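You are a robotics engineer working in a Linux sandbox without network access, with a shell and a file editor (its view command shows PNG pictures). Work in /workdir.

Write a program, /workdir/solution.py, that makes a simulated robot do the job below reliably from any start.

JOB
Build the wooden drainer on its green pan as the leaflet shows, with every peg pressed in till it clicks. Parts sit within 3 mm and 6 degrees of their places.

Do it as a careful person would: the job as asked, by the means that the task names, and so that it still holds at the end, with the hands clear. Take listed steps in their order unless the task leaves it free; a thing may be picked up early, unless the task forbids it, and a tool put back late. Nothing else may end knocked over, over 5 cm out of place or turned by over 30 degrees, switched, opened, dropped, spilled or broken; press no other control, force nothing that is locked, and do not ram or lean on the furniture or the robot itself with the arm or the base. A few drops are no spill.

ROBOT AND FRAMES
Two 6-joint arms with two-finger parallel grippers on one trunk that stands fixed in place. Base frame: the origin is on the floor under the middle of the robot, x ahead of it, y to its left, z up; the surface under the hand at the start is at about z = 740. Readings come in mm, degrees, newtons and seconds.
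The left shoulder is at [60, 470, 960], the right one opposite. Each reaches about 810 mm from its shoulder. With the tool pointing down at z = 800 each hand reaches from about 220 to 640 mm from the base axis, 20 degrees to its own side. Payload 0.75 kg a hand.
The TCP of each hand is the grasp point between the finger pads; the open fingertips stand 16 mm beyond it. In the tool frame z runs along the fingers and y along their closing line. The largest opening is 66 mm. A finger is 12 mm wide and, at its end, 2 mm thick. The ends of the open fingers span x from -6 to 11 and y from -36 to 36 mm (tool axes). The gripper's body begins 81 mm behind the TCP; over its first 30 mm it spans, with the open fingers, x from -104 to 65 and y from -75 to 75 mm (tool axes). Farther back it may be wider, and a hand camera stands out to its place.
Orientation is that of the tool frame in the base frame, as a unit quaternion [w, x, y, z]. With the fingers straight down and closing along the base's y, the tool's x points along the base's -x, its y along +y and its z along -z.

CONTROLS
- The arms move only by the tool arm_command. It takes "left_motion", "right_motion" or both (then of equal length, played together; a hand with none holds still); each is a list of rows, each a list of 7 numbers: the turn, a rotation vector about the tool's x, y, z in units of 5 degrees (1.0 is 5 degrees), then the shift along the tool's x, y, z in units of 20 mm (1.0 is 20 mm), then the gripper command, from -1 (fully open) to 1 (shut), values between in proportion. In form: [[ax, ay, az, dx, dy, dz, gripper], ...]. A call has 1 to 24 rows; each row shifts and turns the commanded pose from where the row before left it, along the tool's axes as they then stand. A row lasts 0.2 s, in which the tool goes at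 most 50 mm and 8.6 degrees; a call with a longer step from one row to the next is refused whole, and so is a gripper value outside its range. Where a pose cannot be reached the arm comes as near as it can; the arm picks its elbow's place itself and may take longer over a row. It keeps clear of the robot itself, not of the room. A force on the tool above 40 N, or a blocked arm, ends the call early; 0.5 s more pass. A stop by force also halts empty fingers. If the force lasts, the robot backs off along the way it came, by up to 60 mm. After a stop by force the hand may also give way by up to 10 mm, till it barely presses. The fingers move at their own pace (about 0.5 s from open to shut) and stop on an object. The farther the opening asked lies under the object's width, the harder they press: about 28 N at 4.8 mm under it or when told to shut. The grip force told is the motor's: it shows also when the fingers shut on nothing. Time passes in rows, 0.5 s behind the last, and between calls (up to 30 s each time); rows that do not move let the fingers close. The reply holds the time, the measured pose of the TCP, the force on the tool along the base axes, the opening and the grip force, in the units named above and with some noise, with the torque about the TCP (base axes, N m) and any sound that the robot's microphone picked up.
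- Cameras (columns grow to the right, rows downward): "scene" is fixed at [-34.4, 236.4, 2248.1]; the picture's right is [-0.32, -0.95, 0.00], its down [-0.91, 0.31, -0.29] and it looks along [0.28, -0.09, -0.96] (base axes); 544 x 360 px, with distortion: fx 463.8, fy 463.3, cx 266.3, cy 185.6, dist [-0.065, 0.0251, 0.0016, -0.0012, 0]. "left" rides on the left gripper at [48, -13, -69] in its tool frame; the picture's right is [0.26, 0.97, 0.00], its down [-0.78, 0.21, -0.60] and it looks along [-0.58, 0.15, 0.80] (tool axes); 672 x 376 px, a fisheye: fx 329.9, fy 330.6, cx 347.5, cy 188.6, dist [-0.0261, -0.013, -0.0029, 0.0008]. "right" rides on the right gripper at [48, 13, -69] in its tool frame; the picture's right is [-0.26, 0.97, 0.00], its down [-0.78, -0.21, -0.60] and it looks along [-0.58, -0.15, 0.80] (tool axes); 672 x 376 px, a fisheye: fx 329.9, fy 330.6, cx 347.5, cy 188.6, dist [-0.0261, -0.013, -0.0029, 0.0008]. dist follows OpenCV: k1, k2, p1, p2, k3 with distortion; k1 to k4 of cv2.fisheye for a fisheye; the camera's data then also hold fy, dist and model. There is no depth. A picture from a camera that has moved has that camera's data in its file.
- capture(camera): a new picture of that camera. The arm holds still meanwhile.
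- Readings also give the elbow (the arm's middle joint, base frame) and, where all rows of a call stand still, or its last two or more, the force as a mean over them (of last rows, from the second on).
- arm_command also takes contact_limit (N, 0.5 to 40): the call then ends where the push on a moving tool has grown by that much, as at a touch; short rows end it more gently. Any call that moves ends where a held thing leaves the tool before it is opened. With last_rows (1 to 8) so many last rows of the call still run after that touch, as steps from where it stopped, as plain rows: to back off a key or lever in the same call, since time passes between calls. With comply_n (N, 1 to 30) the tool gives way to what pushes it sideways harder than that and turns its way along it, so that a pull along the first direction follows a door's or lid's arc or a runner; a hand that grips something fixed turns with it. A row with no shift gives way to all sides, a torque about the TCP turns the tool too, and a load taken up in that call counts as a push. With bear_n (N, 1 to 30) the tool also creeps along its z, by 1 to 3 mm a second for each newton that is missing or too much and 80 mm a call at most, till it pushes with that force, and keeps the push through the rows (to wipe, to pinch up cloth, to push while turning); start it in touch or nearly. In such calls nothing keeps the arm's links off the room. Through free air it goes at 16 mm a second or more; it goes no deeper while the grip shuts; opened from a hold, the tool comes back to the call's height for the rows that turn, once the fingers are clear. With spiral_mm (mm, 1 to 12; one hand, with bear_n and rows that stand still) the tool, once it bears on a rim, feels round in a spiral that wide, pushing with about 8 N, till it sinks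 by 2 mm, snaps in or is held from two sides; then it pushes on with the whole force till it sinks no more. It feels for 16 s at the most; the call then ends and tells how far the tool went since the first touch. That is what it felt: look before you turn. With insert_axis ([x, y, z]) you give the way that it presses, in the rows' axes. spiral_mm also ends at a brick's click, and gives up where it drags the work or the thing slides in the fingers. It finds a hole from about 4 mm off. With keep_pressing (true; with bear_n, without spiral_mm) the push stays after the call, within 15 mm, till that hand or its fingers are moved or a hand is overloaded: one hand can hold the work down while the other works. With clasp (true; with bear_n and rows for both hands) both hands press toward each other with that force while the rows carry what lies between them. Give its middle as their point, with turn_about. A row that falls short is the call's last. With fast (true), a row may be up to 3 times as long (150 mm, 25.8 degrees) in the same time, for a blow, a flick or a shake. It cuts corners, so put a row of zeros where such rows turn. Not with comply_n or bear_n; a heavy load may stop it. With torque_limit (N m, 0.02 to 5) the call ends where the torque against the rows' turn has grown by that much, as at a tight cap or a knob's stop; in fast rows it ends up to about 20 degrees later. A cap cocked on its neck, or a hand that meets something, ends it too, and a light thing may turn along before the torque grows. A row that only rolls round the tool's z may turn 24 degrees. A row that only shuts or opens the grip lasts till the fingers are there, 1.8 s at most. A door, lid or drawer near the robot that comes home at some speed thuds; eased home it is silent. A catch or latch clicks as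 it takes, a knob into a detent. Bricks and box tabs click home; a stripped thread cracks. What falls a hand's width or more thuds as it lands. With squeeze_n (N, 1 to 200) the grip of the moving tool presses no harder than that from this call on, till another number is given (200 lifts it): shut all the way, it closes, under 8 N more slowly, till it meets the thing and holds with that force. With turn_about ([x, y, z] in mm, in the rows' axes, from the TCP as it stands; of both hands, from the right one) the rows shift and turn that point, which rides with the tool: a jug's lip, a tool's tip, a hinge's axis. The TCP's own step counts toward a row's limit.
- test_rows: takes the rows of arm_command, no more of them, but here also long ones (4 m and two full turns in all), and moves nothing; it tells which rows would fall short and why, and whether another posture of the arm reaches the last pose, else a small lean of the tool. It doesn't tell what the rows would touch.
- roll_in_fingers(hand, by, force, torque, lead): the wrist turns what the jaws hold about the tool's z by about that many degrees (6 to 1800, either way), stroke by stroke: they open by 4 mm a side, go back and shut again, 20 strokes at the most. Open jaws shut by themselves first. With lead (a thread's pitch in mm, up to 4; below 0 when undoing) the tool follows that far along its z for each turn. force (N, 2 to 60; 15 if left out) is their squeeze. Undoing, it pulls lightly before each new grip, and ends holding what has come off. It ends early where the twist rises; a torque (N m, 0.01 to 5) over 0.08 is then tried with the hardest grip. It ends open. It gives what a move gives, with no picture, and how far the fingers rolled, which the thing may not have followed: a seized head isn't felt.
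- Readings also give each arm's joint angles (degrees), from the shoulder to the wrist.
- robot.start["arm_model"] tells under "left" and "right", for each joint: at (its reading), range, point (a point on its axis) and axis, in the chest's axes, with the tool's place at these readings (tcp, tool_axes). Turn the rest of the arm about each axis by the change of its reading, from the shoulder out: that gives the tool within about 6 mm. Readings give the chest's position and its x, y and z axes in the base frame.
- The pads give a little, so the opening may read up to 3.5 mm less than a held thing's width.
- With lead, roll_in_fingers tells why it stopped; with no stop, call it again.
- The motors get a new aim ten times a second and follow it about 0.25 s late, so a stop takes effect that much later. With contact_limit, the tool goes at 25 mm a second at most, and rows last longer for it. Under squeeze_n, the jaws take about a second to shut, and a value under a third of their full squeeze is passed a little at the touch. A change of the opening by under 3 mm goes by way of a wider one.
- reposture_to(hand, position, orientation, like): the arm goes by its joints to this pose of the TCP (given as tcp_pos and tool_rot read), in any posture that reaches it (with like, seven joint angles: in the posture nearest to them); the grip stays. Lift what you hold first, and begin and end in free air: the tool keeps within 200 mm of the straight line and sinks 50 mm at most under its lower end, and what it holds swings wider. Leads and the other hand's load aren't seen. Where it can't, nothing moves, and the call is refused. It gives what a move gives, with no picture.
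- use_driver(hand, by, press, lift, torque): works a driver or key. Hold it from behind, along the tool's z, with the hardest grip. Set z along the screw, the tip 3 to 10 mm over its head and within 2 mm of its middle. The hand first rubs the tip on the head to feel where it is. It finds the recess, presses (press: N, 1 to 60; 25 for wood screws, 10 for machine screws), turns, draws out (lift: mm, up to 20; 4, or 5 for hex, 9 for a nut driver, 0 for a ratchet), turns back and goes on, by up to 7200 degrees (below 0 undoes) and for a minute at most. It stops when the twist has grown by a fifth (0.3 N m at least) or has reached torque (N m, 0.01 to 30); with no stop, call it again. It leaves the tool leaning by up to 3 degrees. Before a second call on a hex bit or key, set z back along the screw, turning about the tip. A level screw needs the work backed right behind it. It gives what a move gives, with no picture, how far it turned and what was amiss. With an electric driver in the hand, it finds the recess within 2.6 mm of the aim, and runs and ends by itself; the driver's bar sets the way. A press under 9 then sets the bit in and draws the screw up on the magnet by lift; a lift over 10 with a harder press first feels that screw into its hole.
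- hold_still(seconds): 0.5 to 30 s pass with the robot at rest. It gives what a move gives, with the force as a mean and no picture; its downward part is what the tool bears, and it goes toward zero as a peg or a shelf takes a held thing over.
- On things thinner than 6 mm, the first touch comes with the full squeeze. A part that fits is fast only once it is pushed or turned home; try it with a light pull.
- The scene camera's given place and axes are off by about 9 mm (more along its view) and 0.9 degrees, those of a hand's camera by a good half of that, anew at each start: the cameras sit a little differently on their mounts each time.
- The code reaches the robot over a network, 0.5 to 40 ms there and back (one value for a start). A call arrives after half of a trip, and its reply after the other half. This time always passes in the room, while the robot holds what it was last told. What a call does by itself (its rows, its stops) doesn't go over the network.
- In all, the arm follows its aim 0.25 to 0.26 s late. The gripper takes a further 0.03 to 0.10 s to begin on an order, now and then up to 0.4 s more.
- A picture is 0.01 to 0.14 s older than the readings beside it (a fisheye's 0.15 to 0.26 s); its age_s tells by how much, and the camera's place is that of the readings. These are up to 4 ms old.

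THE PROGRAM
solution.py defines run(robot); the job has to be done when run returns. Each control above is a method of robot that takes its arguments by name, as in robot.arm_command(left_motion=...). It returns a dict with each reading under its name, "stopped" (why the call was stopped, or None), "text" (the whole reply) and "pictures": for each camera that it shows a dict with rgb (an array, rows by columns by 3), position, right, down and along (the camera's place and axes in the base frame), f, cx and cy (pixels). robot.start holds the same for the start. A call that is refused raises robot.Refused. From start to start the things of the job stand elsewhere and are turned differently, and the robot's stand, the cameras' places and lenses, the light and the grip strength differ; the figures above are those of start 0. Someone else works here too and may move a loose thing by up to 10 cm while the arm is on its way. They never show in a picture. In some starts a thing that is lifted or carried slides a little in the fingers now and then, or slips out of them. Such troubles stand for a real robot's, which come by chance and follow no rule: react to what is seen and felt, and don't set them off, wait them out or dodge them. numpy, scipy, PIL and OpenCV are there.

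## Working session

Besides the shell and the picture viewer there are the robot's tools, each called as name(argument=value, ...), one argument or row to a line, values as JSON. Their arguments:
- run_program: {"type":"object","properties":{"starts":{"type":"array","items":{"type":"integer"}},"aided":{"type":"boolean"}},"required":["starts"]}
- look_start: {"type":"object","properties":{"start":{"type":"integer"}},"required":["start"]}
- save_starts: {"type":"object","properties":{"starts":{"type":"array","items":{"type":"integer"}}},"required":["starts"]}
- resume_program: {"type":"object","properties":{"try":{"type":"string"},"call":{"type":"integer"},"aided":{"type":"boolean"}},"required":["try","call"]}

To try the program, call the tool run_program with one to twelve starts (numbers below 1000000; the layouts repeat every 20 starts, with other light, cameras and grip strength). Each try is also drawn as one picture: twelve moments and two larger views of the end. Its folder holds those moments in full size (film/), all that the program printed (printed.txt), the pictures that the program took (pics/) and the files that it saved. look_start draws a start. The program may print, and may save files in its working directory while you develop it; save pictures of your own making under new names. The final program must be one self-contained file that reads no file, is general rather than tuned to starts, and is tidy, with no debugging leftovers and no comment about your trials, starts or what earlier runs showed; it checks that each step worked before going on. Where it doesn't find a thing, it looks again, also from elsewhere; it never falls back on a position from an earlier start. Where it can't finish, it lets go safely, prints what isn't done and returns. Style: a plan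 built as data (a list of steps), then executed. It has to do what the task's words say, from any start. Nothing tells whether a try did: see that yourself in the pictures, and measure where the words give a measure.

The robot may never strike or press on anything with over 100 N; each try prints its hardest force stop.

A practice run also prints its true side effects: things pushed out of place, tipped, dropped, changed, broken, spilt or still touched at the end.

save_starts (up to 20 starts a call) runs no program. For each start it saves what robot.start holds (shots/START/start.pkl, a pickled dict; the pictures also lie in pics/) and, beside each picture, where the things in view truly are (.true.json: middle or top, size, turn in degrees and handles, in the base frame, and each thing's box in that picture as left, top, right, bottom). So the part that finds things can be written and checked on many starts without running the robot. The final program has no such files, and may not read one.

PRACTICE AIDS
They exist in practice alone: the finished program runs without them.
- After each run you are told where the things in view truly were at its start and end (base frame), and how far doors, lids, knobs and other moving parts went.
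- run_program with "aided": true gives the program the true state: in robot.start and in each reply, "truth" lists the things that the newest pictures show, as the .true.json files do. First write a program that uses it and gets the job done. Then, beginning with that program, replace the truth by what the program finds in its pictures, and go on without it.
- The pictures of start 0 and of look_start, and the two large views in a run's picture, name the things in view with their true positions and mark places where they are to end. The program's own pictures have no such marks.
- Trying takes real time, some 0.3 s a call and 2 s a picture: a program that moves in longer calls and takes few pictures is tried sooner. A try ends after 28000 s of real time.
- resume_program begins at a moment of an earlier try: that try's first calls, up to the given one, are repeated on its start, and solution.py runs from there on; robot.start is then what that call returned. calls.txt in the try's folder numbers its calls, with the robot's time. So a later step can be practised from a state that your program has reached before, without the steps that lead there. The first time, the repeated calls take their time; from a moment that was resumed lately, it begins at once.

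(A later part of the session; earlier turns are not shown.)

View /workdir/view/all0.png

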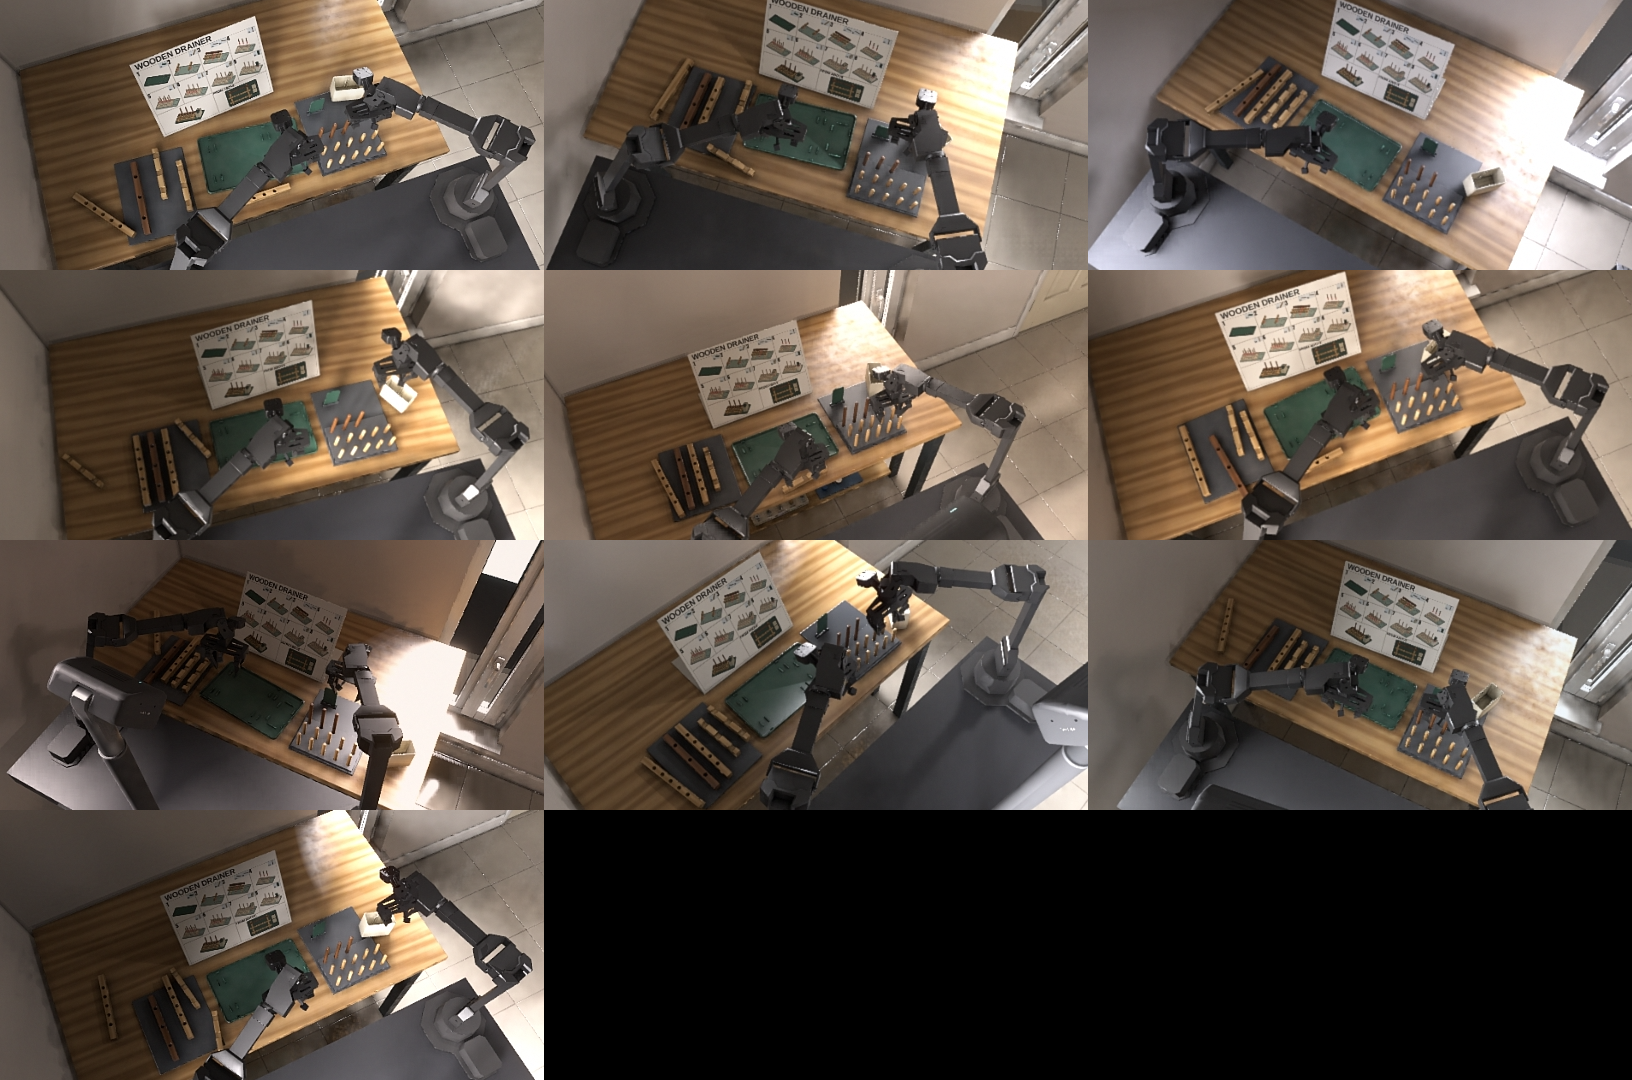

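View /workdir/view/all1.png

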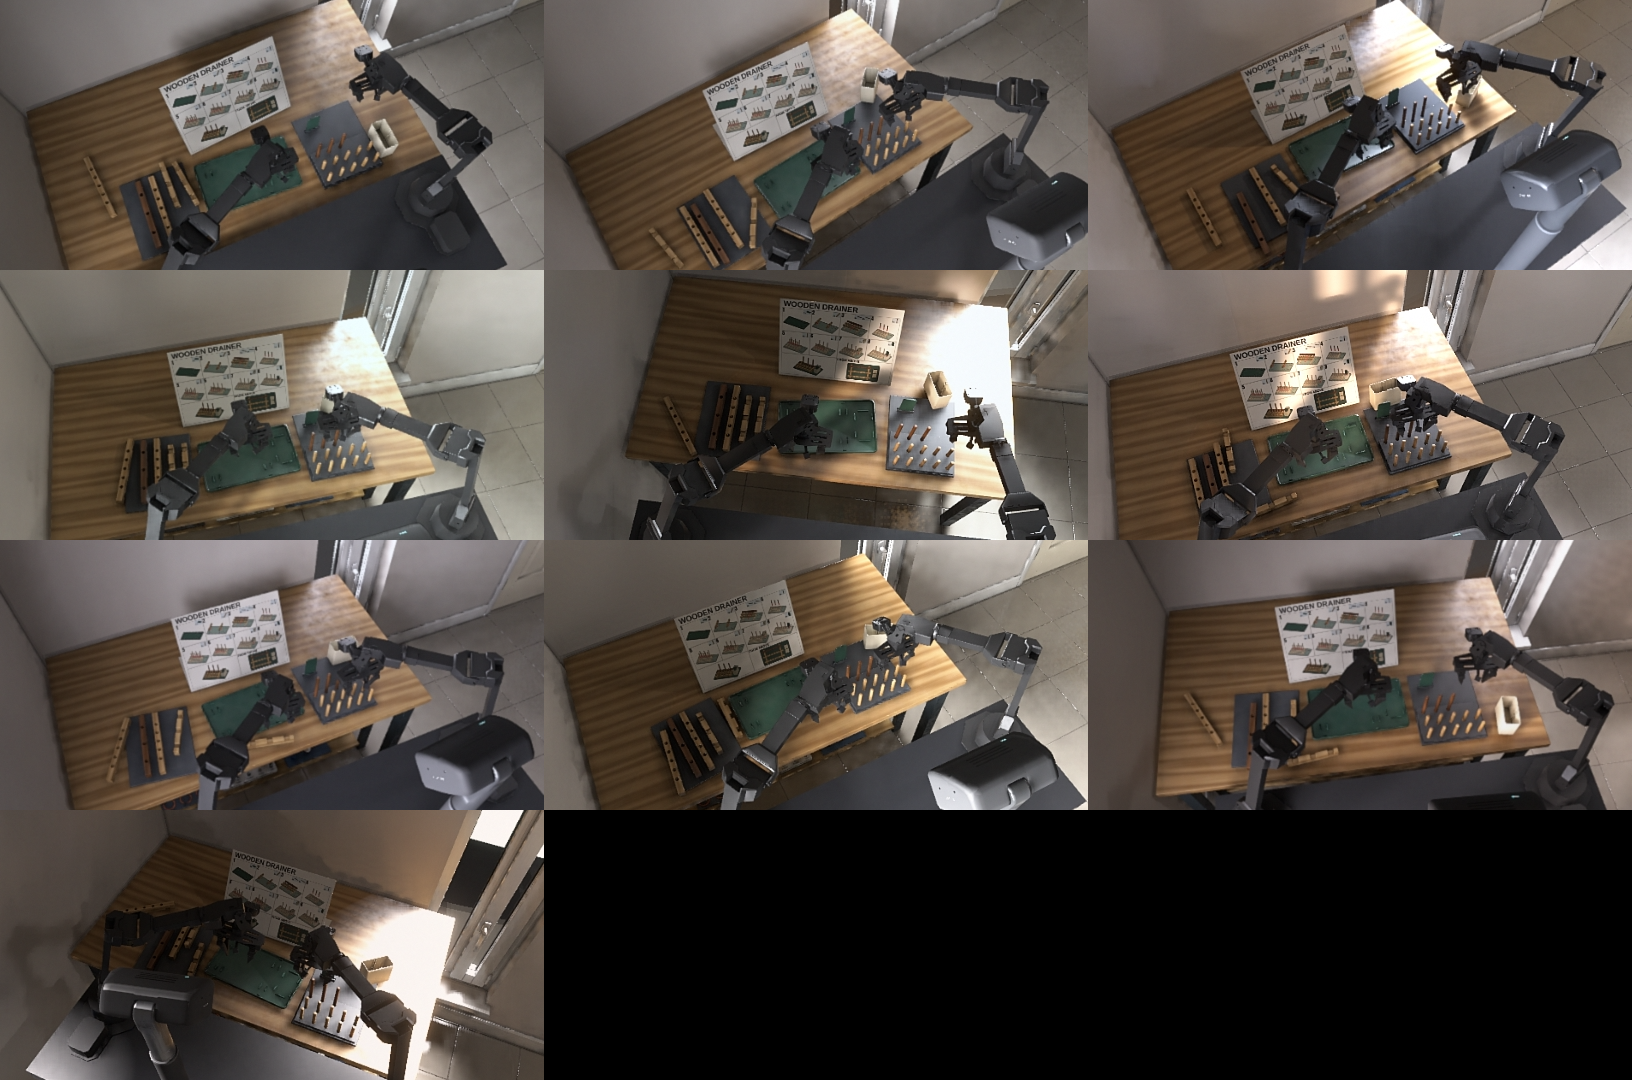

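```bash
cd /workdir; cat > dev/cam.py <<'E'
import numpy as np, cv2, json, pickle
def K(p): return np.array([[p['f'],0,p['cx']],[0,p['fy'],p['cy']],[0,0,1.]])
def Rm(p): return np.array([p['right'],p['down'],p['along']],float).T
def rays(p,uv):
    uv=np.asarray(uv,float).reshape(-1,1,2)
    if p['model']=='fisheye': n=cv2.fisheye.undistortPoints(uv,K(p),np.array(p['dist'],float))
    else: n=cv2.undistortPoints(uv,K(p),np.array(p['dist'],float))
    n=n.reshape(-1,2); d=np.c_[n,np.ones(len(n))]@Rm(p).T
    return d/np.linalg.norm(d,axis=1,keepdims=True)
def onz(p,uv,z):
    d=rays(p,uv); o=np.array(p['position']); return o+d*((z-o[2])/d[:,2])[:,None]
E
python3 - <<'E'
import sys; sys.path.insert(0,'/workdir/dev')
from cam import *
d=pickle.load(open('/workdir/shots/13/start.pkl','rb'))
p=d['pictures']['scene']
print(onz(p,[(182,175),(289,161),(167,100),(283,85)],740))
print(onz(p,[(167,100),(283,85)],900))
cv2.imwrite('/workdir/view/a.png',cv2.resize(p['rgb'][60:270,90:440,::-1],None,fx=4,fy=4,interpolation=cv2.INTER_CUBIC))
E
```

```text
[[ 670.13249216  347.84580327  740.        ]
 [ 649.73047344  -66.86998642  740.        ]
 [1057.56838855  369.2930779   740.        ]
 [1039.90890108 -131.34718501  740.        ]]
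[[912.53088296 353.49475744 900.        ]
 [896.74894083 -93.91775475 900.        ]]
```

View /workdir/view/a.png

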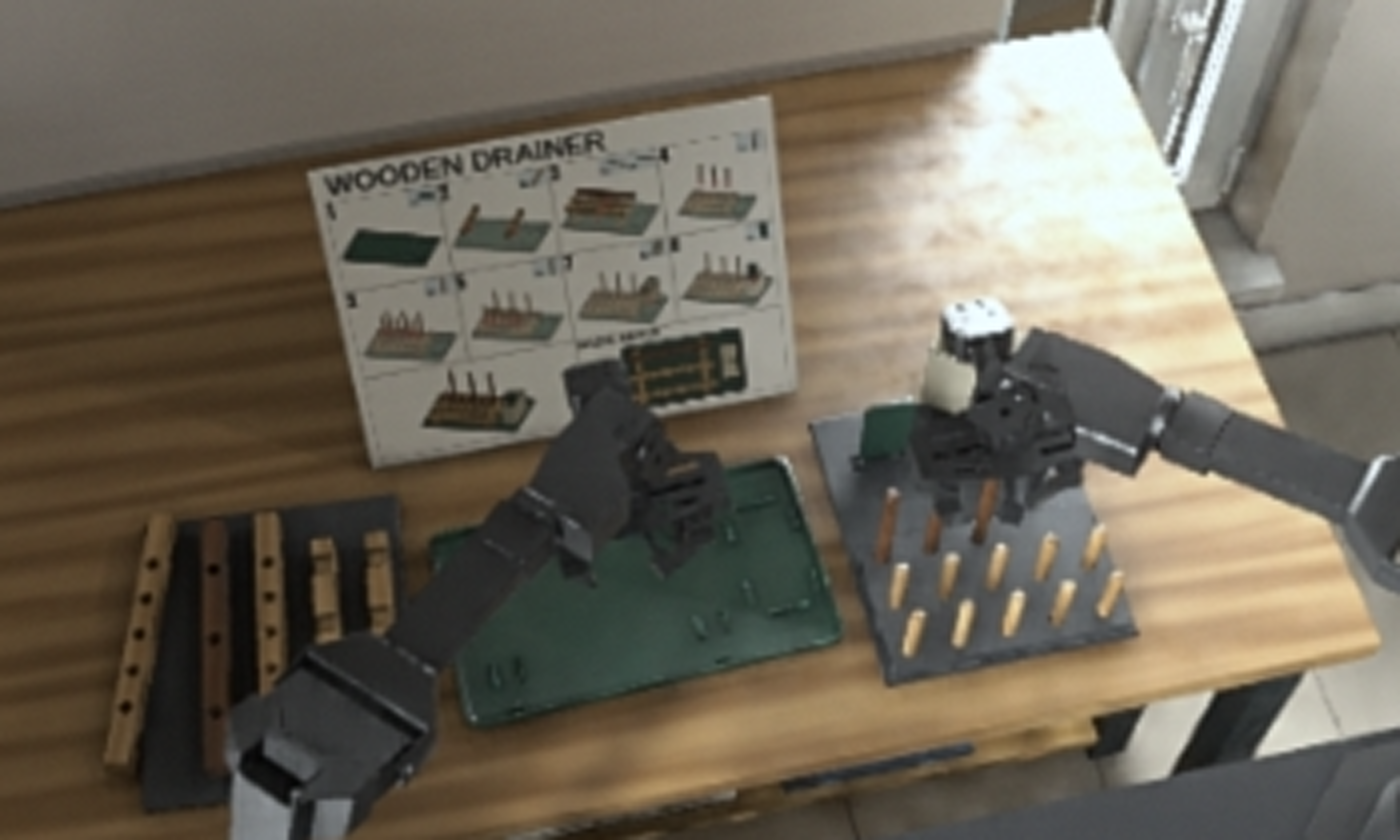

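look_start(
  start=13,
)

```text
time_s: 0.0
left_tcp_pos: [397.9, 128.9, 971.9]
left_tool_rot: [-0.004, 0.0, 1.0, 0.005]
left_contact_force: [0.8, 0.3, -0.8]
left_wrist_torque: [-0.06, -0.02, 0.01]
left_gripper_width: 65.9
left_grip_force: 0.0
left_joint angles: [45.3, 25.9, 0.0, 70.3, 0.0, 84.6, 45.2]
left_elbow: [188.6, 340.0, 1205.2]
right_tcp_pos: [380.6, -172.6, 988.3]
right_tool_rot: [-0.003, -0.002, 1.0, -0.004]
right_contact_force: [-0.1, 0.2, -0.2]
right_wrist_torque: [0.04, -0.02, -0.01]
right_gripper_width: 66.2
right_grip_force: 0.0
right_joint angles: [42.8, 16.5, 0.0, 81.7, 0.0, 82.4, 42.6]
right_elbow: [162.7, -371.3, 1231.2]
chest position: [0.2, -0.2, 959.9]
chest axes: [[1.0, 0.0004, 0.0], [-0.0004, 1.0, 0.0], [0.0, 0.0, 1.0]]
pictures: runs/002_start13/pics/000_scene.png, runs/002_start13/pics/000_right.png, runs/002_start13/pics/000_left.png
```

```bash
cd /workdir; cat > dev/ex_base.py <<'E'
import numpy as np, cv2, pickle, time
from scipy.spatial.transform import Rotation as Rot
def q2R(q): return Rot.from_quat([q[1],q[2],q[3],q[0]]).as_matrix()
def rz(a): return Rot.from_euler('z',a,degrees=True).as_matrix()
def ry(a): return Rot.from_euler('y',a,degrees=True).as_matrix()
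def rx(a): return Rot.from_euler('x',a,degrees=True).as_matrix()
DOWN=np.diag([-1.,1,-1])
class Arm:
    def __init__(s,robot,side):
        s.r=robot; s.side=side; s.g=-1; s.take(robot.start); s.cp=s.p.copy(); s.cR=s.R.copy()
    def take(s,rep):
        s.rep=rep; s.p=np.array(rep[s.side+'_tcp_pos']); s.R=q2R(rep[s.side+'_tool_rot'])
    def rows(s,p,R,step=45,turn=8,n=None):
        rv=Rot.from_matrix(s.cR.T@R).as_rotvec(degrees=True)
        d=np.array(p,float)-s.cp
        n=n or max(1,int(np.ceil(max(np.linalg.norm(d)/step,np.linalg.norm(rv)/turn))))
        out=[];C=s.cR.copy()
        for i in range(n):
            out.append([*(rv/n/5),*(C.T@d/n/20),s.g]); C=C@Rot.from_rotvec(rv/n,degrees=True).as_matrix()
        return [[float(x) for x in r] for r in out]
    def go(s,p,R=None,step=45,turn=8,n=None,**kw):
        R=s.cR if R is None else R
        rows=s.rows(p,R,step,turn,n)
        for i in range(0,len(rows),24):
            rep=s.r.arm_command(**{s.side+'_motion':rows[i:i+24]},**kw); s.take(rep)
        s.cp=np.array(p,float); s.cR=R
        s.say('go')
        return rep
    def say(s,t):
        rep=s.rep
        print(t,s.side,'t',rep['time_s'],'cmd',s.cp.round(1),'err',(s.p-s.cp).round(1),Rot.from_matrix(s.R@s.cR.T).as_rotvec(degrees=True).round(1),'F',rep[s.side+'_contact_force'],'w',rep[s.side+'_gripper_width'],rep['stopped'],list(rep.get('pictures',{})))
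E
cat dev/ex_base.py > solution.py; cat >> solution.py <<'E'
def run(robot):
    import os,sys
    print(os.getcwd(),sys.version,[a for a in dir(robot) if not a.startswith('_')])
    L=Arm(robot,'left');Rr=Arm(robot,'right')
    log=[]
    def cap(c):
        rep=robot.capture(camera=c); log.append(rep); return rep
    rep=L.go([480,130,1020],ry(-15)@DOWN); print(rep['text'])
    print(cap('left')['text'])
    for x,z in [(700,960),(640,890),(600,840)]:
        for y in (250,130,10):
            L.go([x,y,z],rz(-15)@ry(-15)@DOWN); cap('left')
    L.go([440,110,900],DOWN); cap('left')
    L.go([440,10,830],DOWN); cap('left')
    L.go([440,200,830],DOWN); cap('left')
    L.go([450,360,840],DOWN); cap('left')
    L.go([450,480,850],DOWN); cap('left')
    L.go([500,330,850],rz(80)@DOWN); cap('left')
    L.go([250,700,1000],DOWN)
    Rr.go([400,-200,930],DOWN); cap('right')
    Rr.go([520,-150,920],DOWN); cap('right')
    Rr.go([600,-250,900],DOWN); cap('right')
    Rr.go([250,-650,1000],DOWN)
    cap('scene')
    pickle.dump(log,open('log.pkl','wb'))
E
```

```text
(no output)
```

run_program(
  starts=[13],
  aided=true,
)

```text
start 13: the program ran to its end; ended at 31 s after 41 calls; force stops 1, the hardest at 45 N; side effects: none; picture: runs/003_start13/film.png
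truly, at the start (base frame, mm): green drainer pan middle [491.0, 112.0, 747.0], turned -88.0 degrees; notched bearer middle [500.0, 391.0, 761.0], turned -94.0 degrees; notched bearer middle [497.0, 341.0, 761.0], turned -94.0 degrees; plate rail middle [527.0, 556.0, 760.0], turned -13.0 degrees; plate rail middle [504.0, 441.0, 760.0], turned -4.0 degrees; glass rail middle [507.0, 490.0, 760.0], turned -4.0 degrees; cream cutlery pot middle [625.0, -263.0, 790.0], turned 146.0 degrees; green pot divider middle [575.0, -148.0, 798.0], turned -90.0 degrees; short drainer peg middle [370.0, -118.0, 786.0], turned -90.0 degrees; short drainer peg middle [370.0, -164.0, 786.0], turned -90.0 degrees; short drainer peg middle [370.0, -210.0, 786.0], turned -90.0 degrees; short drainer peg middle [370.0, -256.0, 786.0], turned -90.0 degrees; short drainer peg middle [370.0, -302.0, 786.0], turned -90.0 degrees; short drainer peg middle [418.0, -118.0, 786.0], turned -90.0 degrees; short drainer peg middle [418.0, -164.0, 786.0], turned -90.0 degrees; short drainer peg middle [418.0, -210.0, 786.0], turned -90.0 degrees
truly, at the end (base frame, mm): green drainer pan middle [491.0, 112.0, 747.0], turned -88.0 degrees; notched bearer middle [500.0, 391.0, 761.0], turned -94.0 degrees; notched bearer middle [497.0, 341.0, 761.0], turned -94.0 degrees; plate rail middle [527.0, 556.0, 760.0], turned -13.0 degrees; plate rail middle [504.0, 441.0, 760.0], turned -4.0 degrees; glass rail middle [507.0, 490.0, 760.0], turned -4.0 degrees; cream cutlery pot middle [625.0, -263.0, 790.0], turned 146.0 degrees; green pot divider middle [575.0, -148.0, 798.0], turned -90.0 degrees; short drainer peg middle [370.0, -118.0, 786.0], turned -90.0 degrees; short drainer peg middle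 [370.0, -164.0, 786.0], turned -90.0 degrees; short drainer peg middle [370.0, -210.0, 786.0], turned -90.0 degrees; short drainer peg middle [370.0, -256.0, 786.0], turned -90.0 degrees; short drainer peg middle [370.0, -302.0, 786.0], turned -90.0 degrees; short drainer peg middle [418.0, -118.0, 786.0], turned -90.0 degrees; short drainer peg middle [418.0, -164.0, 786.0], turned -90.0 degrees; short drainer peg middle [418.0, -210.0, 786.0], turned -90.0 degrees
2, 959.9]
chest axes: [[1.0, 0.0, 0.0], [0.0, 1.0, 0.0], [0.0, 0.0, 1.0]]
taken
go left t 2.9 cmd [700. 250. 960.] err [-85.4 -43.6  -0.6] [1.1 2.2 5.7] F [17.8, -9.2, -2.0] w 65.9 None []
go left t 3.7 cmd [700. 130. 960.] err [-81.9  74.2  14.3] [-0.1  0.1  5.6] F [8.2, -3.0, -1.1] w 65.9 None []
go left t 4.4 cmd [700.  10. 960.] err [-84.6 193.   17.8] [-0.1  0.3  5.5] F [-7.4, 4.8, -2.0] w 65.9 None []
go left t 6.3 cmd [640. 250. 890.] err [-111.3  180.4    6.7] [-0.7  1.9  5.5] F [16.1, -0.8, -2.0] w 65.9 None []
go left t 7.5 cmd [640. 130. 890.] err [-96.1 185.   23.3] [-1.  -0.4  5.5] F [-16.0, 5.0, -1.8] w 65.9 None []
go left t 8.6 cmd [640.  10. 890.] err [-86.1 185.9  25. ] [-0.8 -0.4  5.4] F [-16.9, 10.8, -2.0] w 65.9 None []
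go left t 10.3 cmd [600. 250. 840.] err [-106.2  175.6    9.2] [-0.8  1.3  5.5] F [16.8, -2.4, -4.3] w 65.9 None []
go left t 11.4 cmd [600. 130. 840.] err [-94.5 178.9  24.4] [-1.  -0.4  5.6] F [-13.5, 4.8, 0.5] w 65.9 None []
go left t 12.6 cmd [600.  10. 840.] err [-81.5 178.4  23. ] [-0.8 -0.5  5.5] F [-15.4, 10.1, -0.1] w 65.9 None []
go left t 14.2 cmd [440. 110. 900.] err [-92.7 161.1  11.8] [-0.1 -0.2  5.3] F [12.5, -7.7, -4.4] w 65.9 None []
go left t 15.3 cmd [440.  10. 830.] err [-85.3 166.9  22.5] [-0.5 -0.2  5.6] F [-8.0, 8.5, 1.9] w 65.9 None []
go left t 16.8 cmd [440. 200. 830.] err [-106.1  161.3   13.7] [-0.3  0.7  5.5] F [12.9, -5.3, -4.1] w 65.9 None []
go left t 18.2 cmd [450. 360. 840.] err [-119.3  161.8   10.8] [-1.4  0.7  5.4] F [-2.0, 0.3, -9.2] w 65.9 None []
go left t 19.3 cmd [450. 480. 850.] err [-127.8  158.2   15.7] [-1.4 -0.7  5.5] F [-10.2, -7.3, -1.3] w 65.9 None []
go left t 22.0 cmd [500. 330. 850.] err [-117.   166.    17.8] [-1.3 -0.5  5.2] F [-12.6, -1.7, 0.2] w 65.9 None []
go left t 24.6 cmd [ 250.  700. 1000.] err [-84.7  63.9 -22.5] [-3.5 -0.7 20.3] F [1.1, -2.5, 7.8] w 65.9 stopped in row 11 (left hand): the force on the tool passed its limit at 45 N (the readings are from after the stop); the commanded pose is now the measured one []
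go right t 25.5 cmd [ 400. -200.  930.] err [2.4 2.6 6.9] [ 0.6 -0.5 -0.1] F [0.7, 0.9, 5.7] w 66.2 None []
go right t 26.7 cmd [ 520. -150.  920.] err [3.1 3.4 6.9] [ 0.5 -0.1 -0.2] F [-20.0, -14.2, -4.8] w 66.2 None []
go right t 27.8 cmd [ 600. -250.  900.] err [-0.8  1.2  0.9] [ 0.3  0.8 -0.2] F [-21.9, -9.6, -1.3] w 66.2 None []
go right t 31.0 cmd [ 250. -650. 1000.] err [  0.1   2.2 -10.2] [2.4 0.8 0. ] F [1.9, -3.1, -8.6] w 66.2 None []
```

```bash
cd /workdir; ls runs/003_start13 runs/003_start13/pics; head -c 5000 runs/003_start13/printed.txt; cat runs/003_start13/calls.txt | cut -c1-300 | head -20; python3 - <<'E'
from PIL import Image
import glob
fs=sorted(glob.glob('/workdir/runs/003_start13/pics/*.png'))
print(len(fs))
E
```

```text
runs/003_start13:
calls.txt
film
film.png
log.pkl
pics
printed.txt
solution.py

runs/003_start13/pics:
000_left.json
000_left.png
000_right.json
000_right.png
000_scene.json
000_scene.png
002_left.json
002_left.png
004_left.json
004_left.png
006_left.json
006_left.png
008_left.json
008_left.png
011_left.json
011_left.png
013_left.json
013_left.png
015_left.json
015_left.png
017_left.json
017_left.png
020_left.json
020_left.png
022_left.json
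022_left.png
024_left.json
024_left.png
026_left.json
026_left.png
029_left.json
029_left.png
031_left.json
031_left.png
033_left.json
033_left.png
036_left.json
036_left.png
039_right.json
039_right.png
041_right.json
041_right.png
044_right.json
044_right.png
046_scene.json
046_scene.png
/workdir/runs/003_start13 3.13.15 (main, Aug  5 2026, 12:25:43) [GCC 15.3.0] ['Refused', 'start']
go left t 1.1 cmd [ 480.  130. 1020.] err [-6.  -0.4  5.9] [-0.2  0.4 -0.1] F [-15.2, 13.5, -5.5] w 65.9 None []
time_s: 1.1
left_tcp_pos: [474.0, 129.6, 1025.9]
left_tool_rot: [0.127, 0.001, 0.992, -0.002]
left_contact_force: [-15.2, 13.5, -5.5]
left_wrist_torque: [0.18, 0.43, 0.09]
left_gripper_width: 65.9
left_grip_force: 0.1
left_joint angles: [43.0, 29.3, 0.0, 55.5, -9.8, 84.3, 42.9]
left_elbow: [206.2, 334.7, 1193.1]
right_tcp_pos: [380.4, -172.7, 988.4]
right_tool_rot: [-0.004, -0.002, 1.0, -0.004]
right_contact_force: [-5.9, -4.7, -4.0]
right_wrist_torque: [0.19, -0.31, -0.03]
right_gripper_width: 66.2
right_grip_force: 0.0
right_joint angles: [42.8, 16.5, 0.0, 81.6, 0.1, 82.5, 42.6]
right_elbow: [164.7, -373.2, 1230.3]
left joints allow a turn about the tool's z of: [210.0, -130.0]
chest position: [0.2, -0.2, 959.9]
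chest axes: [[1.0, 0.0, 0.0], [0.0, 1.0, 0.0], [0.0, 0.0, 1.0]]
taken
go left t 2.9 cmd [700. 250. 960.] err [-85.4 -43.6  -0.6] [1.1 2.2 5.7] F [17.8, -9.2, -2.0] w 65.9 None []
go left t 3.7 cmd [700. 130. 960.] err [-81.9  74.2  14.3] [-0.1  0.1  5.6] F [8.2, -3.0, -1.1] w 65.9 None []
go left t 4.4 cmd [700.  10. 960.] err [-84.6 193.   17.8] [-0.1  0.3  5.5] F [-7.4, 4.8, -2.0] w 65.9 None []
go left t 6.3 cmd [640. 250. 890.] err [-111.3  180.4    6.7] [-0.7  1.9  5.5] F [16.1, -0.8, -2.0] w 65.9 None []
go left t 7.5 cmd [640. 130. 890.] err [-96.1 185.   23.3] [-1.  -0.4  5.5] F [-16.0, 5.0, -1.8] w 65.9 None []
go left t 8.6 cmd [640.  10. 890.] err [-86.1 185.9  25. ] [-0.8 -0.4  5.4] F [-16.9, 10.8, -2.0] w 65.9 None []
go left t 10.3 cmd [600. 250. 840.] err [-106.2  175.6    9.2] [-0.8  1.3  5.5] F [16.8, -2.4, -4.3] w 65.9 None []
go left t 11.4 cmd [600. 130. 840.] err [-94.5 178.9  24.4] [-1.  -0.4  5.6] F [-13.5, 4.8, 0.5] w 65.9 None []
go left t 12.6 cmd [600.  10. 840.] err [-81.5 178.4  23. ] [-0.8 -0.5  5.5] F [-15.4, 10.1, -0.1] w 65.9 None []
go left t 14.2 cmd [440. 110. 900.] err [-92.7 161.1  11.8] [-0.1 -0.2  5.3] F [12.5, -7.7, -4.4] w 65.9 None []
go left t 15.3 cmd [440.  10. 830.] err [-85.3 166.9  22.5] [-0.5 -0.2  5.6] F [-8.0, 8.5, 1.9] w 65.9 None []
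go left t 16.8 cmd [440. 200. 830.] err [-106.1  161.3   13.7] [-0.3  0.7  5.5] F [12.9, -5.3, -4.1] w 65.9 None []
go left t 18.2 cmd [450. 360. 840.] err [-119.3  161.8   10.8] [-1.4  0.7  5.4] F [-2.0, 0.3, -9.2] w 65.9 None []
go left t 19.3 cmd [450. 480. 850.] err [-127.8  158.2   15.7] [-1.4 -0.7  5.5] F [-10.2, -7.3, -1.3] w 65.9 None []
go left t 22.0 cmd [500. 330. 850.] err [-117.   166.    17.8] [-1.3 -0.5  5.2] F [-12.6, -1.7, 0.2] w 65.9 None []
go left t 24.6 cmd [ 250.  700. 1000.] err [-84.7  63.9 -22.5] [-3.5 -0.7 20.3] F [1.1, -2.5, 7.8] w 65.9 stopped in row 11 (left hand): the force on the tool passed its limit at 45 N (the readings are from after the stop); the commanded pose is now the measured one []
go right t 25.5 cmd [ 400. -200.  930.] err [2.4 2.6 6.9] [ 0.6 -0.5 -0.1] F [0.7, 0.9, 5.7] w 66.2 None []
go right t 26.7 cmd [ 520. -150.  920.] err [3.1 3.4 6.9] [ 0.5 -0.1 -0.2] F [-20.0, -14.2, -4.8] w 66.2 None []
go right t 27.8 cmd [ 600. -250.  900.] err [-0.8  1.2  0.9] [ 0.3  0.8 -0.2] F [-21.9, -9.6, -1.3] w 66.2 None []
go right t 31.0 cmd [ 250. -650. 1000.] err [  0.1   2.2 -10.2] [2.4 0.8 0. ] F [1.9, -3.1, -8.6] w 66.2 None []
1 1.1 s arm_command
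2 1.1 s capture
3 2.9 s arm_command
4 2.9 s capture
5 3.7 s arm_command
6 3.7 s capture
7 4.4 s arm_command
8 4.4 s capture
9 6.3 s arm_command
10 6.3 s capture
11 7.5 s arm_command
12 7.5 s capture
13 8.6 s arm_command
14 8.6 s capture
15 10.3 s arm_command
16 10.3 s capture
17 11.4 s arm_command
18 11.4 s capture
19 12.6 s arm_command
20 12.6 s capture
23
```

View /workdir/runs/003_start13/film.png

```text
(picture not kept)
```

```bash
cd /workdir; cat > dev/kin0.py <<'E'
import pickle,numpy as np
from scipy.spatial.transform import Rotation as Rot
np.set_printoptions(suppress=True,precision=2,linewidth=160)
def fk(m,q,full=False):
    P=[np.array(p) for p in m['point']]+[np.array(m['tcp'])]; A=[np.array(a) for a in m['axis']]; T=np.array(m['tool_axes']).T
    for i in range(7):
        if np.linalg.norm(A[i])==0: continue
        R=Rot.from_rotvec(A[i]/np.linalg.norm(A[i])*(q[i]-m['at'][i]),degrees=True).as_matrix()
        for j in range(i+1,8): P[j]=P[i]+R@(P[j]-P[i])
        for j in range(i+1,7): A[j]=R@A[j]
        T=R@T
    return (P,A,T)
for s in (0,13):
  d=pickle.load(open(f'shots/{s}/start.pkl','rb'))
  for side in('left','right'):
    m=d['arm_model'][side]
    P,A,T=fk(m,[0,0,0,90,0,0,0])
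    print(side);print(np.c_[np.array(P[:7]),np.array(A)],P[7]);print(T)
log=pickle.load(open('runs/003_start13/log.pkl','rb'))
for r in log:
    P,A,T=fk(d['arm_model']['left'],r['left_joint angles'])
    print(r['left_joint angles'],P[7]+[0,0,960]-r['left_tcp_pos'])
print(log[-1].keys()); print(log[-1]['truth'][:2])
E
python3 dev/kin0.py; python3 - <<'E'
from PIL import Image
W=Image.new('RGB',(1344,376*3))
for i,n in enumerate(['002_left','008_left','020_left','039_right','041_right','044_right']):
    W.paste(Image.open(f'/workdir/runs/003_start13/pics/{n}.png').rotate(180),((i%2)*672,(i//2)*376))
W.save('/workdir/view/a.png')
E
```

```text
left
[[ 60.   470.   -48.1    0.     0.    -1.  ]
 [ 60.   470.     0.     0.     1.     0.  ]
 [ 60.   470.     0.     0.     0.     0.  ]
 [119.61 470.   299.96   0.     1.     0.  ]
 [319.63 470.   300.05  -1.    -0.     0.  ]
 [419.63 470.   300.05  -0.     1.    -0.  ]
 [524.44 470.02 300.05  -1.    -0.     0.  ]] [619.45 470.05 300.07]
[[ 0.  0.  1.]
 [-0.  1.  0.]
 [-1. -0.  0.]]
right
[[  60.   -470.    -48.      0.      0.      1.  ]
 [  60.   -470.     -0.     -0.      1.      0.  ]
 [  60.   -470.     -0.      0.      0.      0.  ]
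 [ 119.58 -470.    300.02   -0.      1.     -0.  ]
 [ 319.49 -469.98  300.      1.      0.      0.  ]
 [ 419.49 -470.01  300.     -0.      1.      0.  ]
 [ 524.19 -470.03  300.06    1.      0.      0.  ]] [ 619.2  -469.98  300.06]
[[ 0. -0.  1.]
 [ 0.  1.  0.]
 [-1.  0.  0.]]
left
[[ 60.   470.   -48.     0.     0.    -1.  ]
 [ 60.   470.     0.     0.     1.     0.  ]
 [ 60.   470.     0.     0.     0.     0.  ]
 [119.59 469.98 300.     0.     1.    -0.  ]
 [319.53 469.96 299.99  -1.     0.     0.  ]
 [419.61 469.99 300.     0.     1.     0.  ]
 [524.31 469.9  299.95  -1.     0.    -0.  ]] [619.32 469.97 300.08]
[[ 0.  0.  1.]
 [-0.  1. -0.]
 [-1. -0.  0.]]
right
[[  60.   -470.    -48.      0.      0.      1.  ]
 [  60.   -470.     -0.     -0.      1.      0.  ]
 [  60.   -470.     -0.      0.      0.      0.  ]
 [ 119.54 -470.06  300.04   -0.      1.     -0.  ]
 [ 319.51 -469.99  300.      1.      0.     -0.  ]
 [ 419.53 -469.99  299.98   -0.      1.      0.  ]
 [ 524.24 -469.96  299.99    1.      0.      0.  ]] [ 619.25 -469.99  300.11]
[[ 0. -0.  1.]
 [ 0.  1.  0.]
 [-1.  0.  0.]]Traceback (most recent call last):
  File "/workdir/dev/kin0.py", line 21, in <module>
    P,A,T=fk(d['arm_model']['left'],r['left_joint angles'])
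                                    ~^^^^^^^^^^^^^^^^^^^^^
KeyError: 'left_joint angles'
```

View /workdir/view/a.png

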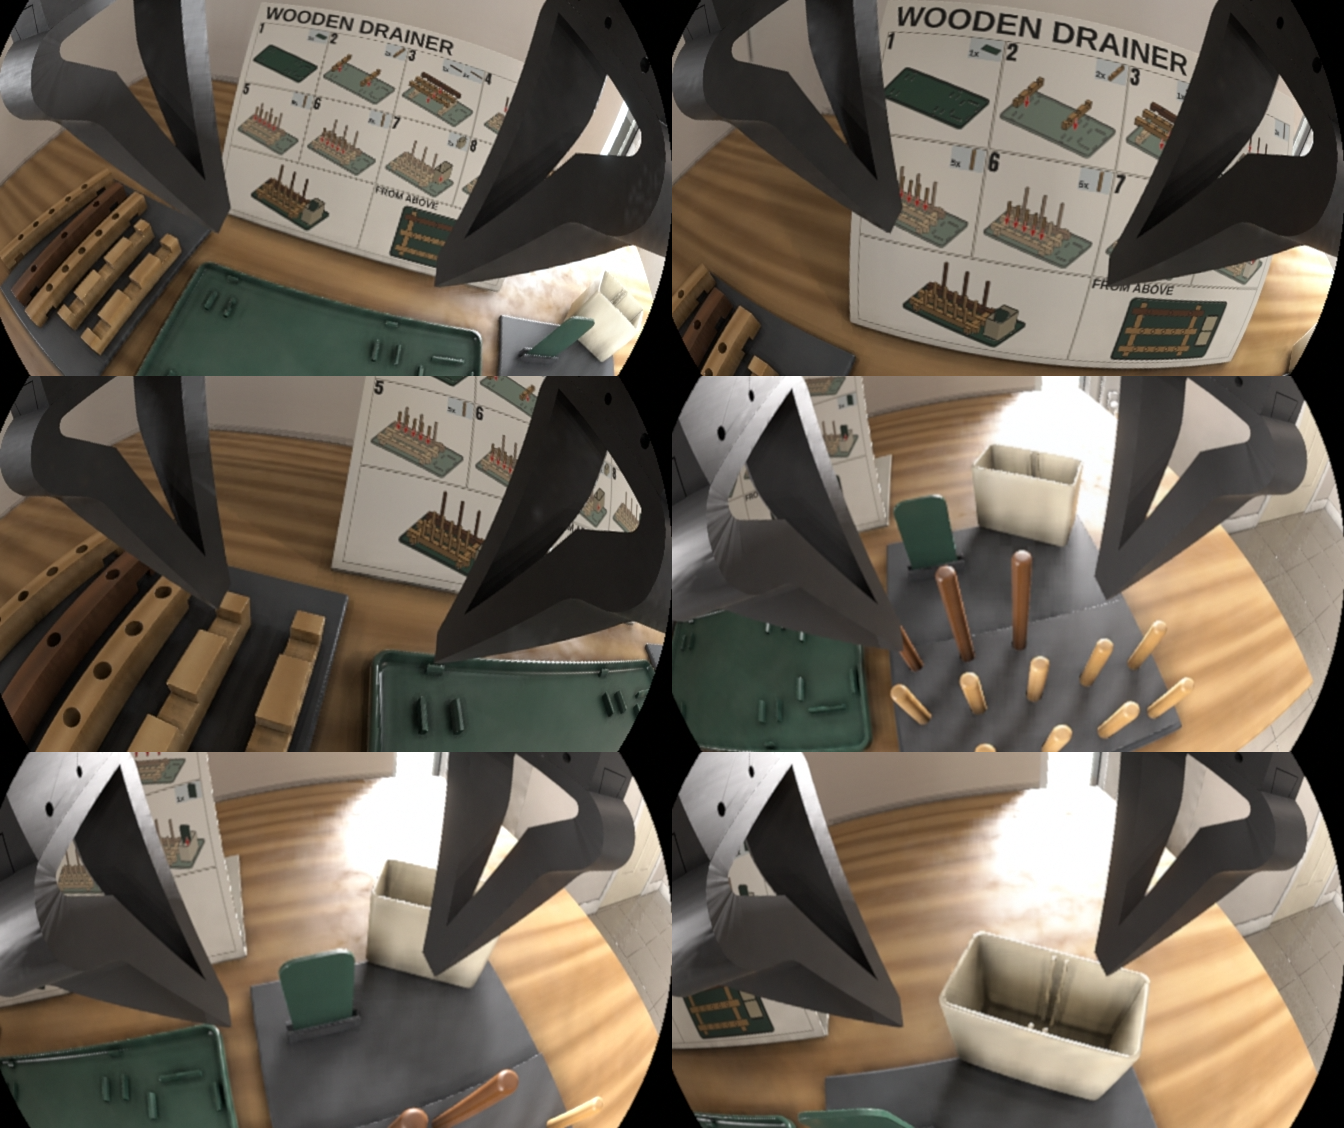

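```bash
cd /workdir; cat >> dev/ex_base.py <<'E'
SH={'left':np.array([60,470,960.]),'right':np.array([60,-470,960.])}
L1=np.hypot(59.6,300);A1=np.degrees(np.arctan2(59.6,300));L2=300.;L3=199.8
T0=np.array([[0,0,1.],[0,1,0],[-1,0,0]])
def ik(side,p,R):
    w=np.array(p)-R[:,2]*L3-SH[side]
    t1=np.degrees(np.arctan2(w[1],w[0])); r=np.hypot(w[0],w[1]); D=np.linalg.norm(w)
    if D>L1+L2-2: return None
    el=np.degrees(np.arctan2(r,w[2]))
    a=np.degrees(np.arccos((L1**2+D*D-L2**2)/(2*L1*D))); b=np.degrees(np.arccos((L2**2+D*D-L1**2)/(2*L2*D)))
    t2=el-a-A1; t4=el+b-t2
    M=(rz(t1)@ry(t2+t4-90)).T@R@T0.T
    t5,t6,t7=Rot.from_matrix(M).as_euler('XYX',degrees=True)
    q=np.array([t1,t2,t4,t5,t6,t7])
    if t2>69 or t4>176 or t6>124 or abs(t7)>173 or abs(t5)>173: return None
    return q
CAMP={'left':np.array([48,-13,-69.]),'right':np.array([48,13,-69.])}
def viewpose(side,pt,az,el,dist,off=20):
    # camera sees pt from dist, along heading az, el degrees from straight down; pt lies off degrees from the tool axis
    R=rz(az)@ry(-(el-off))@rz(-15 if side=='left' else 15)@DOWN
    d=rz(az)@ry(-el)@np.array([0,0,-1.])
    return np.array(pt)-d*dist-R@CAMP[side],R
E
cat dev/ex_base.py > solution.py; cat >> solution.py <<'E'
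def run(robot):
    L=Arm(robot,'left');Rr=Arm(robot,'right')
    log=[]
    def cap(a,tag):
        rep=robot.capture(camera=a.side); log.append((tag,a.rep,rep)); return rep
    def view(a,tag,*k,**kw):
        p,R=viewpose(a.side,*k,**kw)
        if ik(a.side,p,R) is None: print('no',tag,p); return
        a.go(p,R,step=35); cap(a,tag)
    def leaf(u,v): return np.array([560+v*0.5,40-u,740+v*.866])
    Rr.go([350,-450,1000],DOWN)
    for u,v in [(-150,220),(-50,220),(50,220),(50,130),(-50,130),(-150,130),(-100,60),(90,60)]:
        view(L,'leaf',leaf(u,v),-20 if u>0 else 0,58,135,off=25)
    view(L,'pan',[403,41,742],-40,25,300,off=22)
    view(L,'pan',[403,41,742],-90,10,300,off=25)
    view(L,'pan',[403,-70,742],-90,25,150,off=22)
    view(L,'pan',[403,160,742],-90,15,150,off=22)
    view(L,'pan',[403,160,742],0,25,150,off=22)
    view(L,'bear',[465,280,760],0,25,170,off=22)
    view(L,'bear',[465,280,760],90,45,150,off=25)
    view(L,'bear',[465,280,760],90,5,160,off=22)
    view(L,'rail',[403,390,770],90,5,180,off=22)
    view(L,'rail',[403,363,770],90,5,115,off=22)
    view(L,'rail',[573,543,760],70,45,160,off=25)
    view(L,'rail',[480,533,760],0,45,140,off=25)
    L.go([400,450,1000],DOWN)
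    for u,v in [(150,220),(150,130),(100,60)]:
        view(Rr,'leaf',leaf(u,v),15,58,135,off=25)
    Rr.go([400,-150,950],DOWN)
    view(Rr,'pan',[403,-70,742],10,20,190,off=22)
    Rr.go([400,-150,950],DOWN)
    view(Rr,'div',[475,-248,800],0,45,250,off=25)
    view(Rr,'div',[475,-248,800],70,25,200,off=22)
    view(Rr,'pegs',[318,-300,800],70,25,260,off=22)
    view(Rr,'pot',[327,-460,820],90,0,200,off=22)
    view(Rr,'pot',[327,-460,820],90,20,130,off=22)
    view(Rr,'pot',[327,-460,820],90,0,130,off=22)
    Rr.go([350,-500,1000],DOWN)
    log.append(('scene',None,robot.capture(camera='scene')))
    pickle.dump(log,open('log.pkl','wb'))
E
```

```text
(no output)
```

run_program(
  starts=[10],
  aided=true,
)

```text
start 10: the program ran to its end; ended at 50 s after 54 calls; force stops 0; side effects: none; picture: runs/004_start10/film.png
truly, at the start (base frame, mm): green drainer pan middle [403.0, 41.0, 747.0], turned -93.0 degrees; notched bearer middle [475.0, 310.0, 761.0], turned -90.0 degrees; notched bearer middle [458.0, 255.0, 761.0], turned -83.0 degrees; plate rail middle [573.0, 543.0, 752.0], turned -173.0 degrees; plate rail middle [403.0, 363.0, 760.0], turned -1.0 degrees; glass rail middle [404.0, 413.0, 760.0], turned -1.0 degrees; cream cutlery pot middle [327.0, -460.0, 782.0], turned -91.0 degrees; green pot divider middle [475.0, -248.0, 798.0], turned -90.0 degrees; short drainer peg middle [270.0, -218.0, 786.0], turned -90.0 degrees; short drainer peg middle [270.0, -264.0, 786.0], turned -90.0 degrees; short drainer peg middle [270.0, -310.0, 786.0], turned -90.0 degrees; short drainer peg middle [270.0, -356.0, 786.0], turned -90.0 degrees; short drainer peg middle [270.0, -402.0, 786.0], turned -90.0 degrees; short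 drainer peg middle [318.0, -218.0, 786.0], turned -90.0 degrees; short drainer peg middle [318.0, -264.0, 786.0], turned -90.0 degrees; short drainer peg middle [318.0, -310.0, 786.0], turned -90.0 degrees
truly, at the end (base frame, mm): green drainer pan middle [403.0, 41.0, 747.0], turned -93.0 degrees; notched bearer middle [475.0, 310.0, 761.0], turned -90.0 degrees; notched bearer middle [458.0, 255.0, 761.0], turned -83.0 degrees; plate rail middle [573.0, 543.0, 752.0], turned -173.0 degrees; plate rail middle [403.0, 363.0, 760.0], turned -1.0 degrees; glass rail middle [404.0, 413.0, 760.0], turned -1.0 degrees; cream cutlery pot middle [327.0, -460.0, 782.0], turned -91.0 degrees; green pot divider middle [475.0, -248.0, 798.0], turned -90.0 degrees; short drainer peg middle [270.0, -218.0, 786.0], turned -90.0 degrees; short drainer peg middle [270.0, -264.0, 786.0], turned -90.0 degrees; short drainer peg middle [270.0, -310.0, 786.0], turned -90.0 degrees; short drainer peg middle [270.0, -356.0, 786.0], turned -90.0 degrees; short drainer peg middle [270.0, -402.0, 786.0], turned -90.0 degrees; short drainer peg middle [318.0, -218.0, 786.0], turned -90.0 degrees; short drainer peg middle [318.0, -264.0, 786.0], turned -90.0 degrees; short drainer peg middle [318.0, -310.0, 786.0], turned -90.0 degrees
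cmd [392.9 160.1 811.6] err [-2.   0.7 -9. ] [ 0.5  1.3 -0.3] F [11.3, -12.1, -6.0] w 65.9 None []
go left t 15.5 cmd [446.4 280.1 847.8] err [-2.5 -3.6 -9.4] [-0.2  1.2 -0.1] F [13.5, -7.3, -5.3] w 65.9 None []
go left t 18.4 cmd [464.9 244.3 818.2] err [-2.  -1.1  3.1] [-0.8  0.  -0.6] F [-14.1, 10.7, 1.4] w 65.9 None []
go left t 19.9 cmd [464.9 293.4 838.9] err [-3.2 -3.  -9.9] [-0.1  1.6 -0.5] F [15.2, -4.6, -4.6] w 65.9 None []
go left t 21.3 cmd [402.9 401.7 868.8] err [ 1.2 -4.7 -6. ] [-1.2  1.  -0.1] F [13.0, -1.2, -4.8] w 65.9 None []
go left t 22.2 cmd [402.9 380.4 804. ] err [ 3.2 -2.9  7.1] [-1.2 -0.4 -0.3] F [3.7, -0.4, 5.5] w 65.9 None []
go left t 23.9 cmd [558.2 502.8 825.3] err [-4.3 -7.5 -1.2] [-1.5  0.3  0. ] F [-16.1, 0.8, 2.2] w 65.9 None []
go left t 26.4 cmd [451.3 533.1 811.2] err [ -0.9  -6.2 -10.6] [-1.6  1.3 -0.5] F [13.8, 2.4, -6.5] w 65.9 None []
go left t 27.9 cmd [ 400.  450. 1000.] err [ -1.5   3.3 -12.7] [-1.   1.4 -0.1] F [0.2, 0.6, -7.9] w 65.9 None []
go right t 31.1 cmd [ 636.  -119.2  971.3] err [-0.9 -2.4 -0.5] [-0.1  0.4 -0.4] F [-23.3, -16.7, -6.0] w 66.1 None []
go right t 32.2 cmd [ 591.  -119.2  893.3] err [  0.3  -2.6 -22.5] [-1.8  1.8 -0.2] F [21.2, 15.4, -3.3] w 66.1 None []
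go right t 33.3 cmd [556.  -69.2 832.7] err [ 2.4 -2.4  3. ] [-0.4 -0.2 -0.2] F [1.4, 1.6, 5.2] w 66.1 None []
go right t 35.0 cmd [ 400. -150.  950.] err [  2.9   1.2 -13.9] [-1.3  0.1  0.7] F [12.8, 12.7, -0.2] w 66.1 None []
go right t 36.3 cmd [385.6 -73.2 849.8] err [ 0.5 -4.8  0.4] [-0.9 -0.2 -0.3] F [-12.9, -14.6, 2.2] w 66.1 None []
go right t 37.7 cmd [ 400. -150.  950.] err [  1.1   3.  -12.9] [-1.1  0.3  0.7] F [13.8, 12.9, -0.4] w 66.1 None []
go right t 39.0 cmd [ 368.6 -248.1  928.9] err [ 0.3  1.6 -5.8] [-0.8  0.8 -0.5] F [9.4, 10.6, -0.2] w 66.1 None []
go right t 41.3 cmd [ 464.4 -277.4  915. ] err [-2.2 -0.5  0.2] [-0.4 -0.5 -0.2] F [-14.9, -5.9, -2.8] w 66.1 None []
go right t 43.0 cmd [ 298.8 -353.2  969.3] err [ 4.8  1.2 -2.3] [-0.4 -0.2 -0. ] F [10.3, 3.5, 0.3] w 66.1 None []
go right t 44.4 cmd [ 327.1 -439.7  937.4] err [2.  2.2 5.5] [ 0.7 -0.9 -0.4] F [1.6, 2.5, 5.7] w 66.1 None []
go right t 45.5 cmd [ 327.1 -457.2  871.5] err [2.7 1.2 6. ] [-0.2 -1.   0.2] F [2.8, 0.2, 5.1] w 66.1 None []
go right t 46.7 cmd [ 327.1 -439.7  867.4] err [-1.1 -0.2  1.2] [ 0.5 -0.4 -0.1] F [-10.3, -5.4, -0.3] w 66.1 None []
go right t 50.0 cmd [ 350. -500. 1000.] err [-1.4  1.7 -7.1] [0.2 0.9 0.6] F [0.8, 0.8, -8.8] w 66.1 None []
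```

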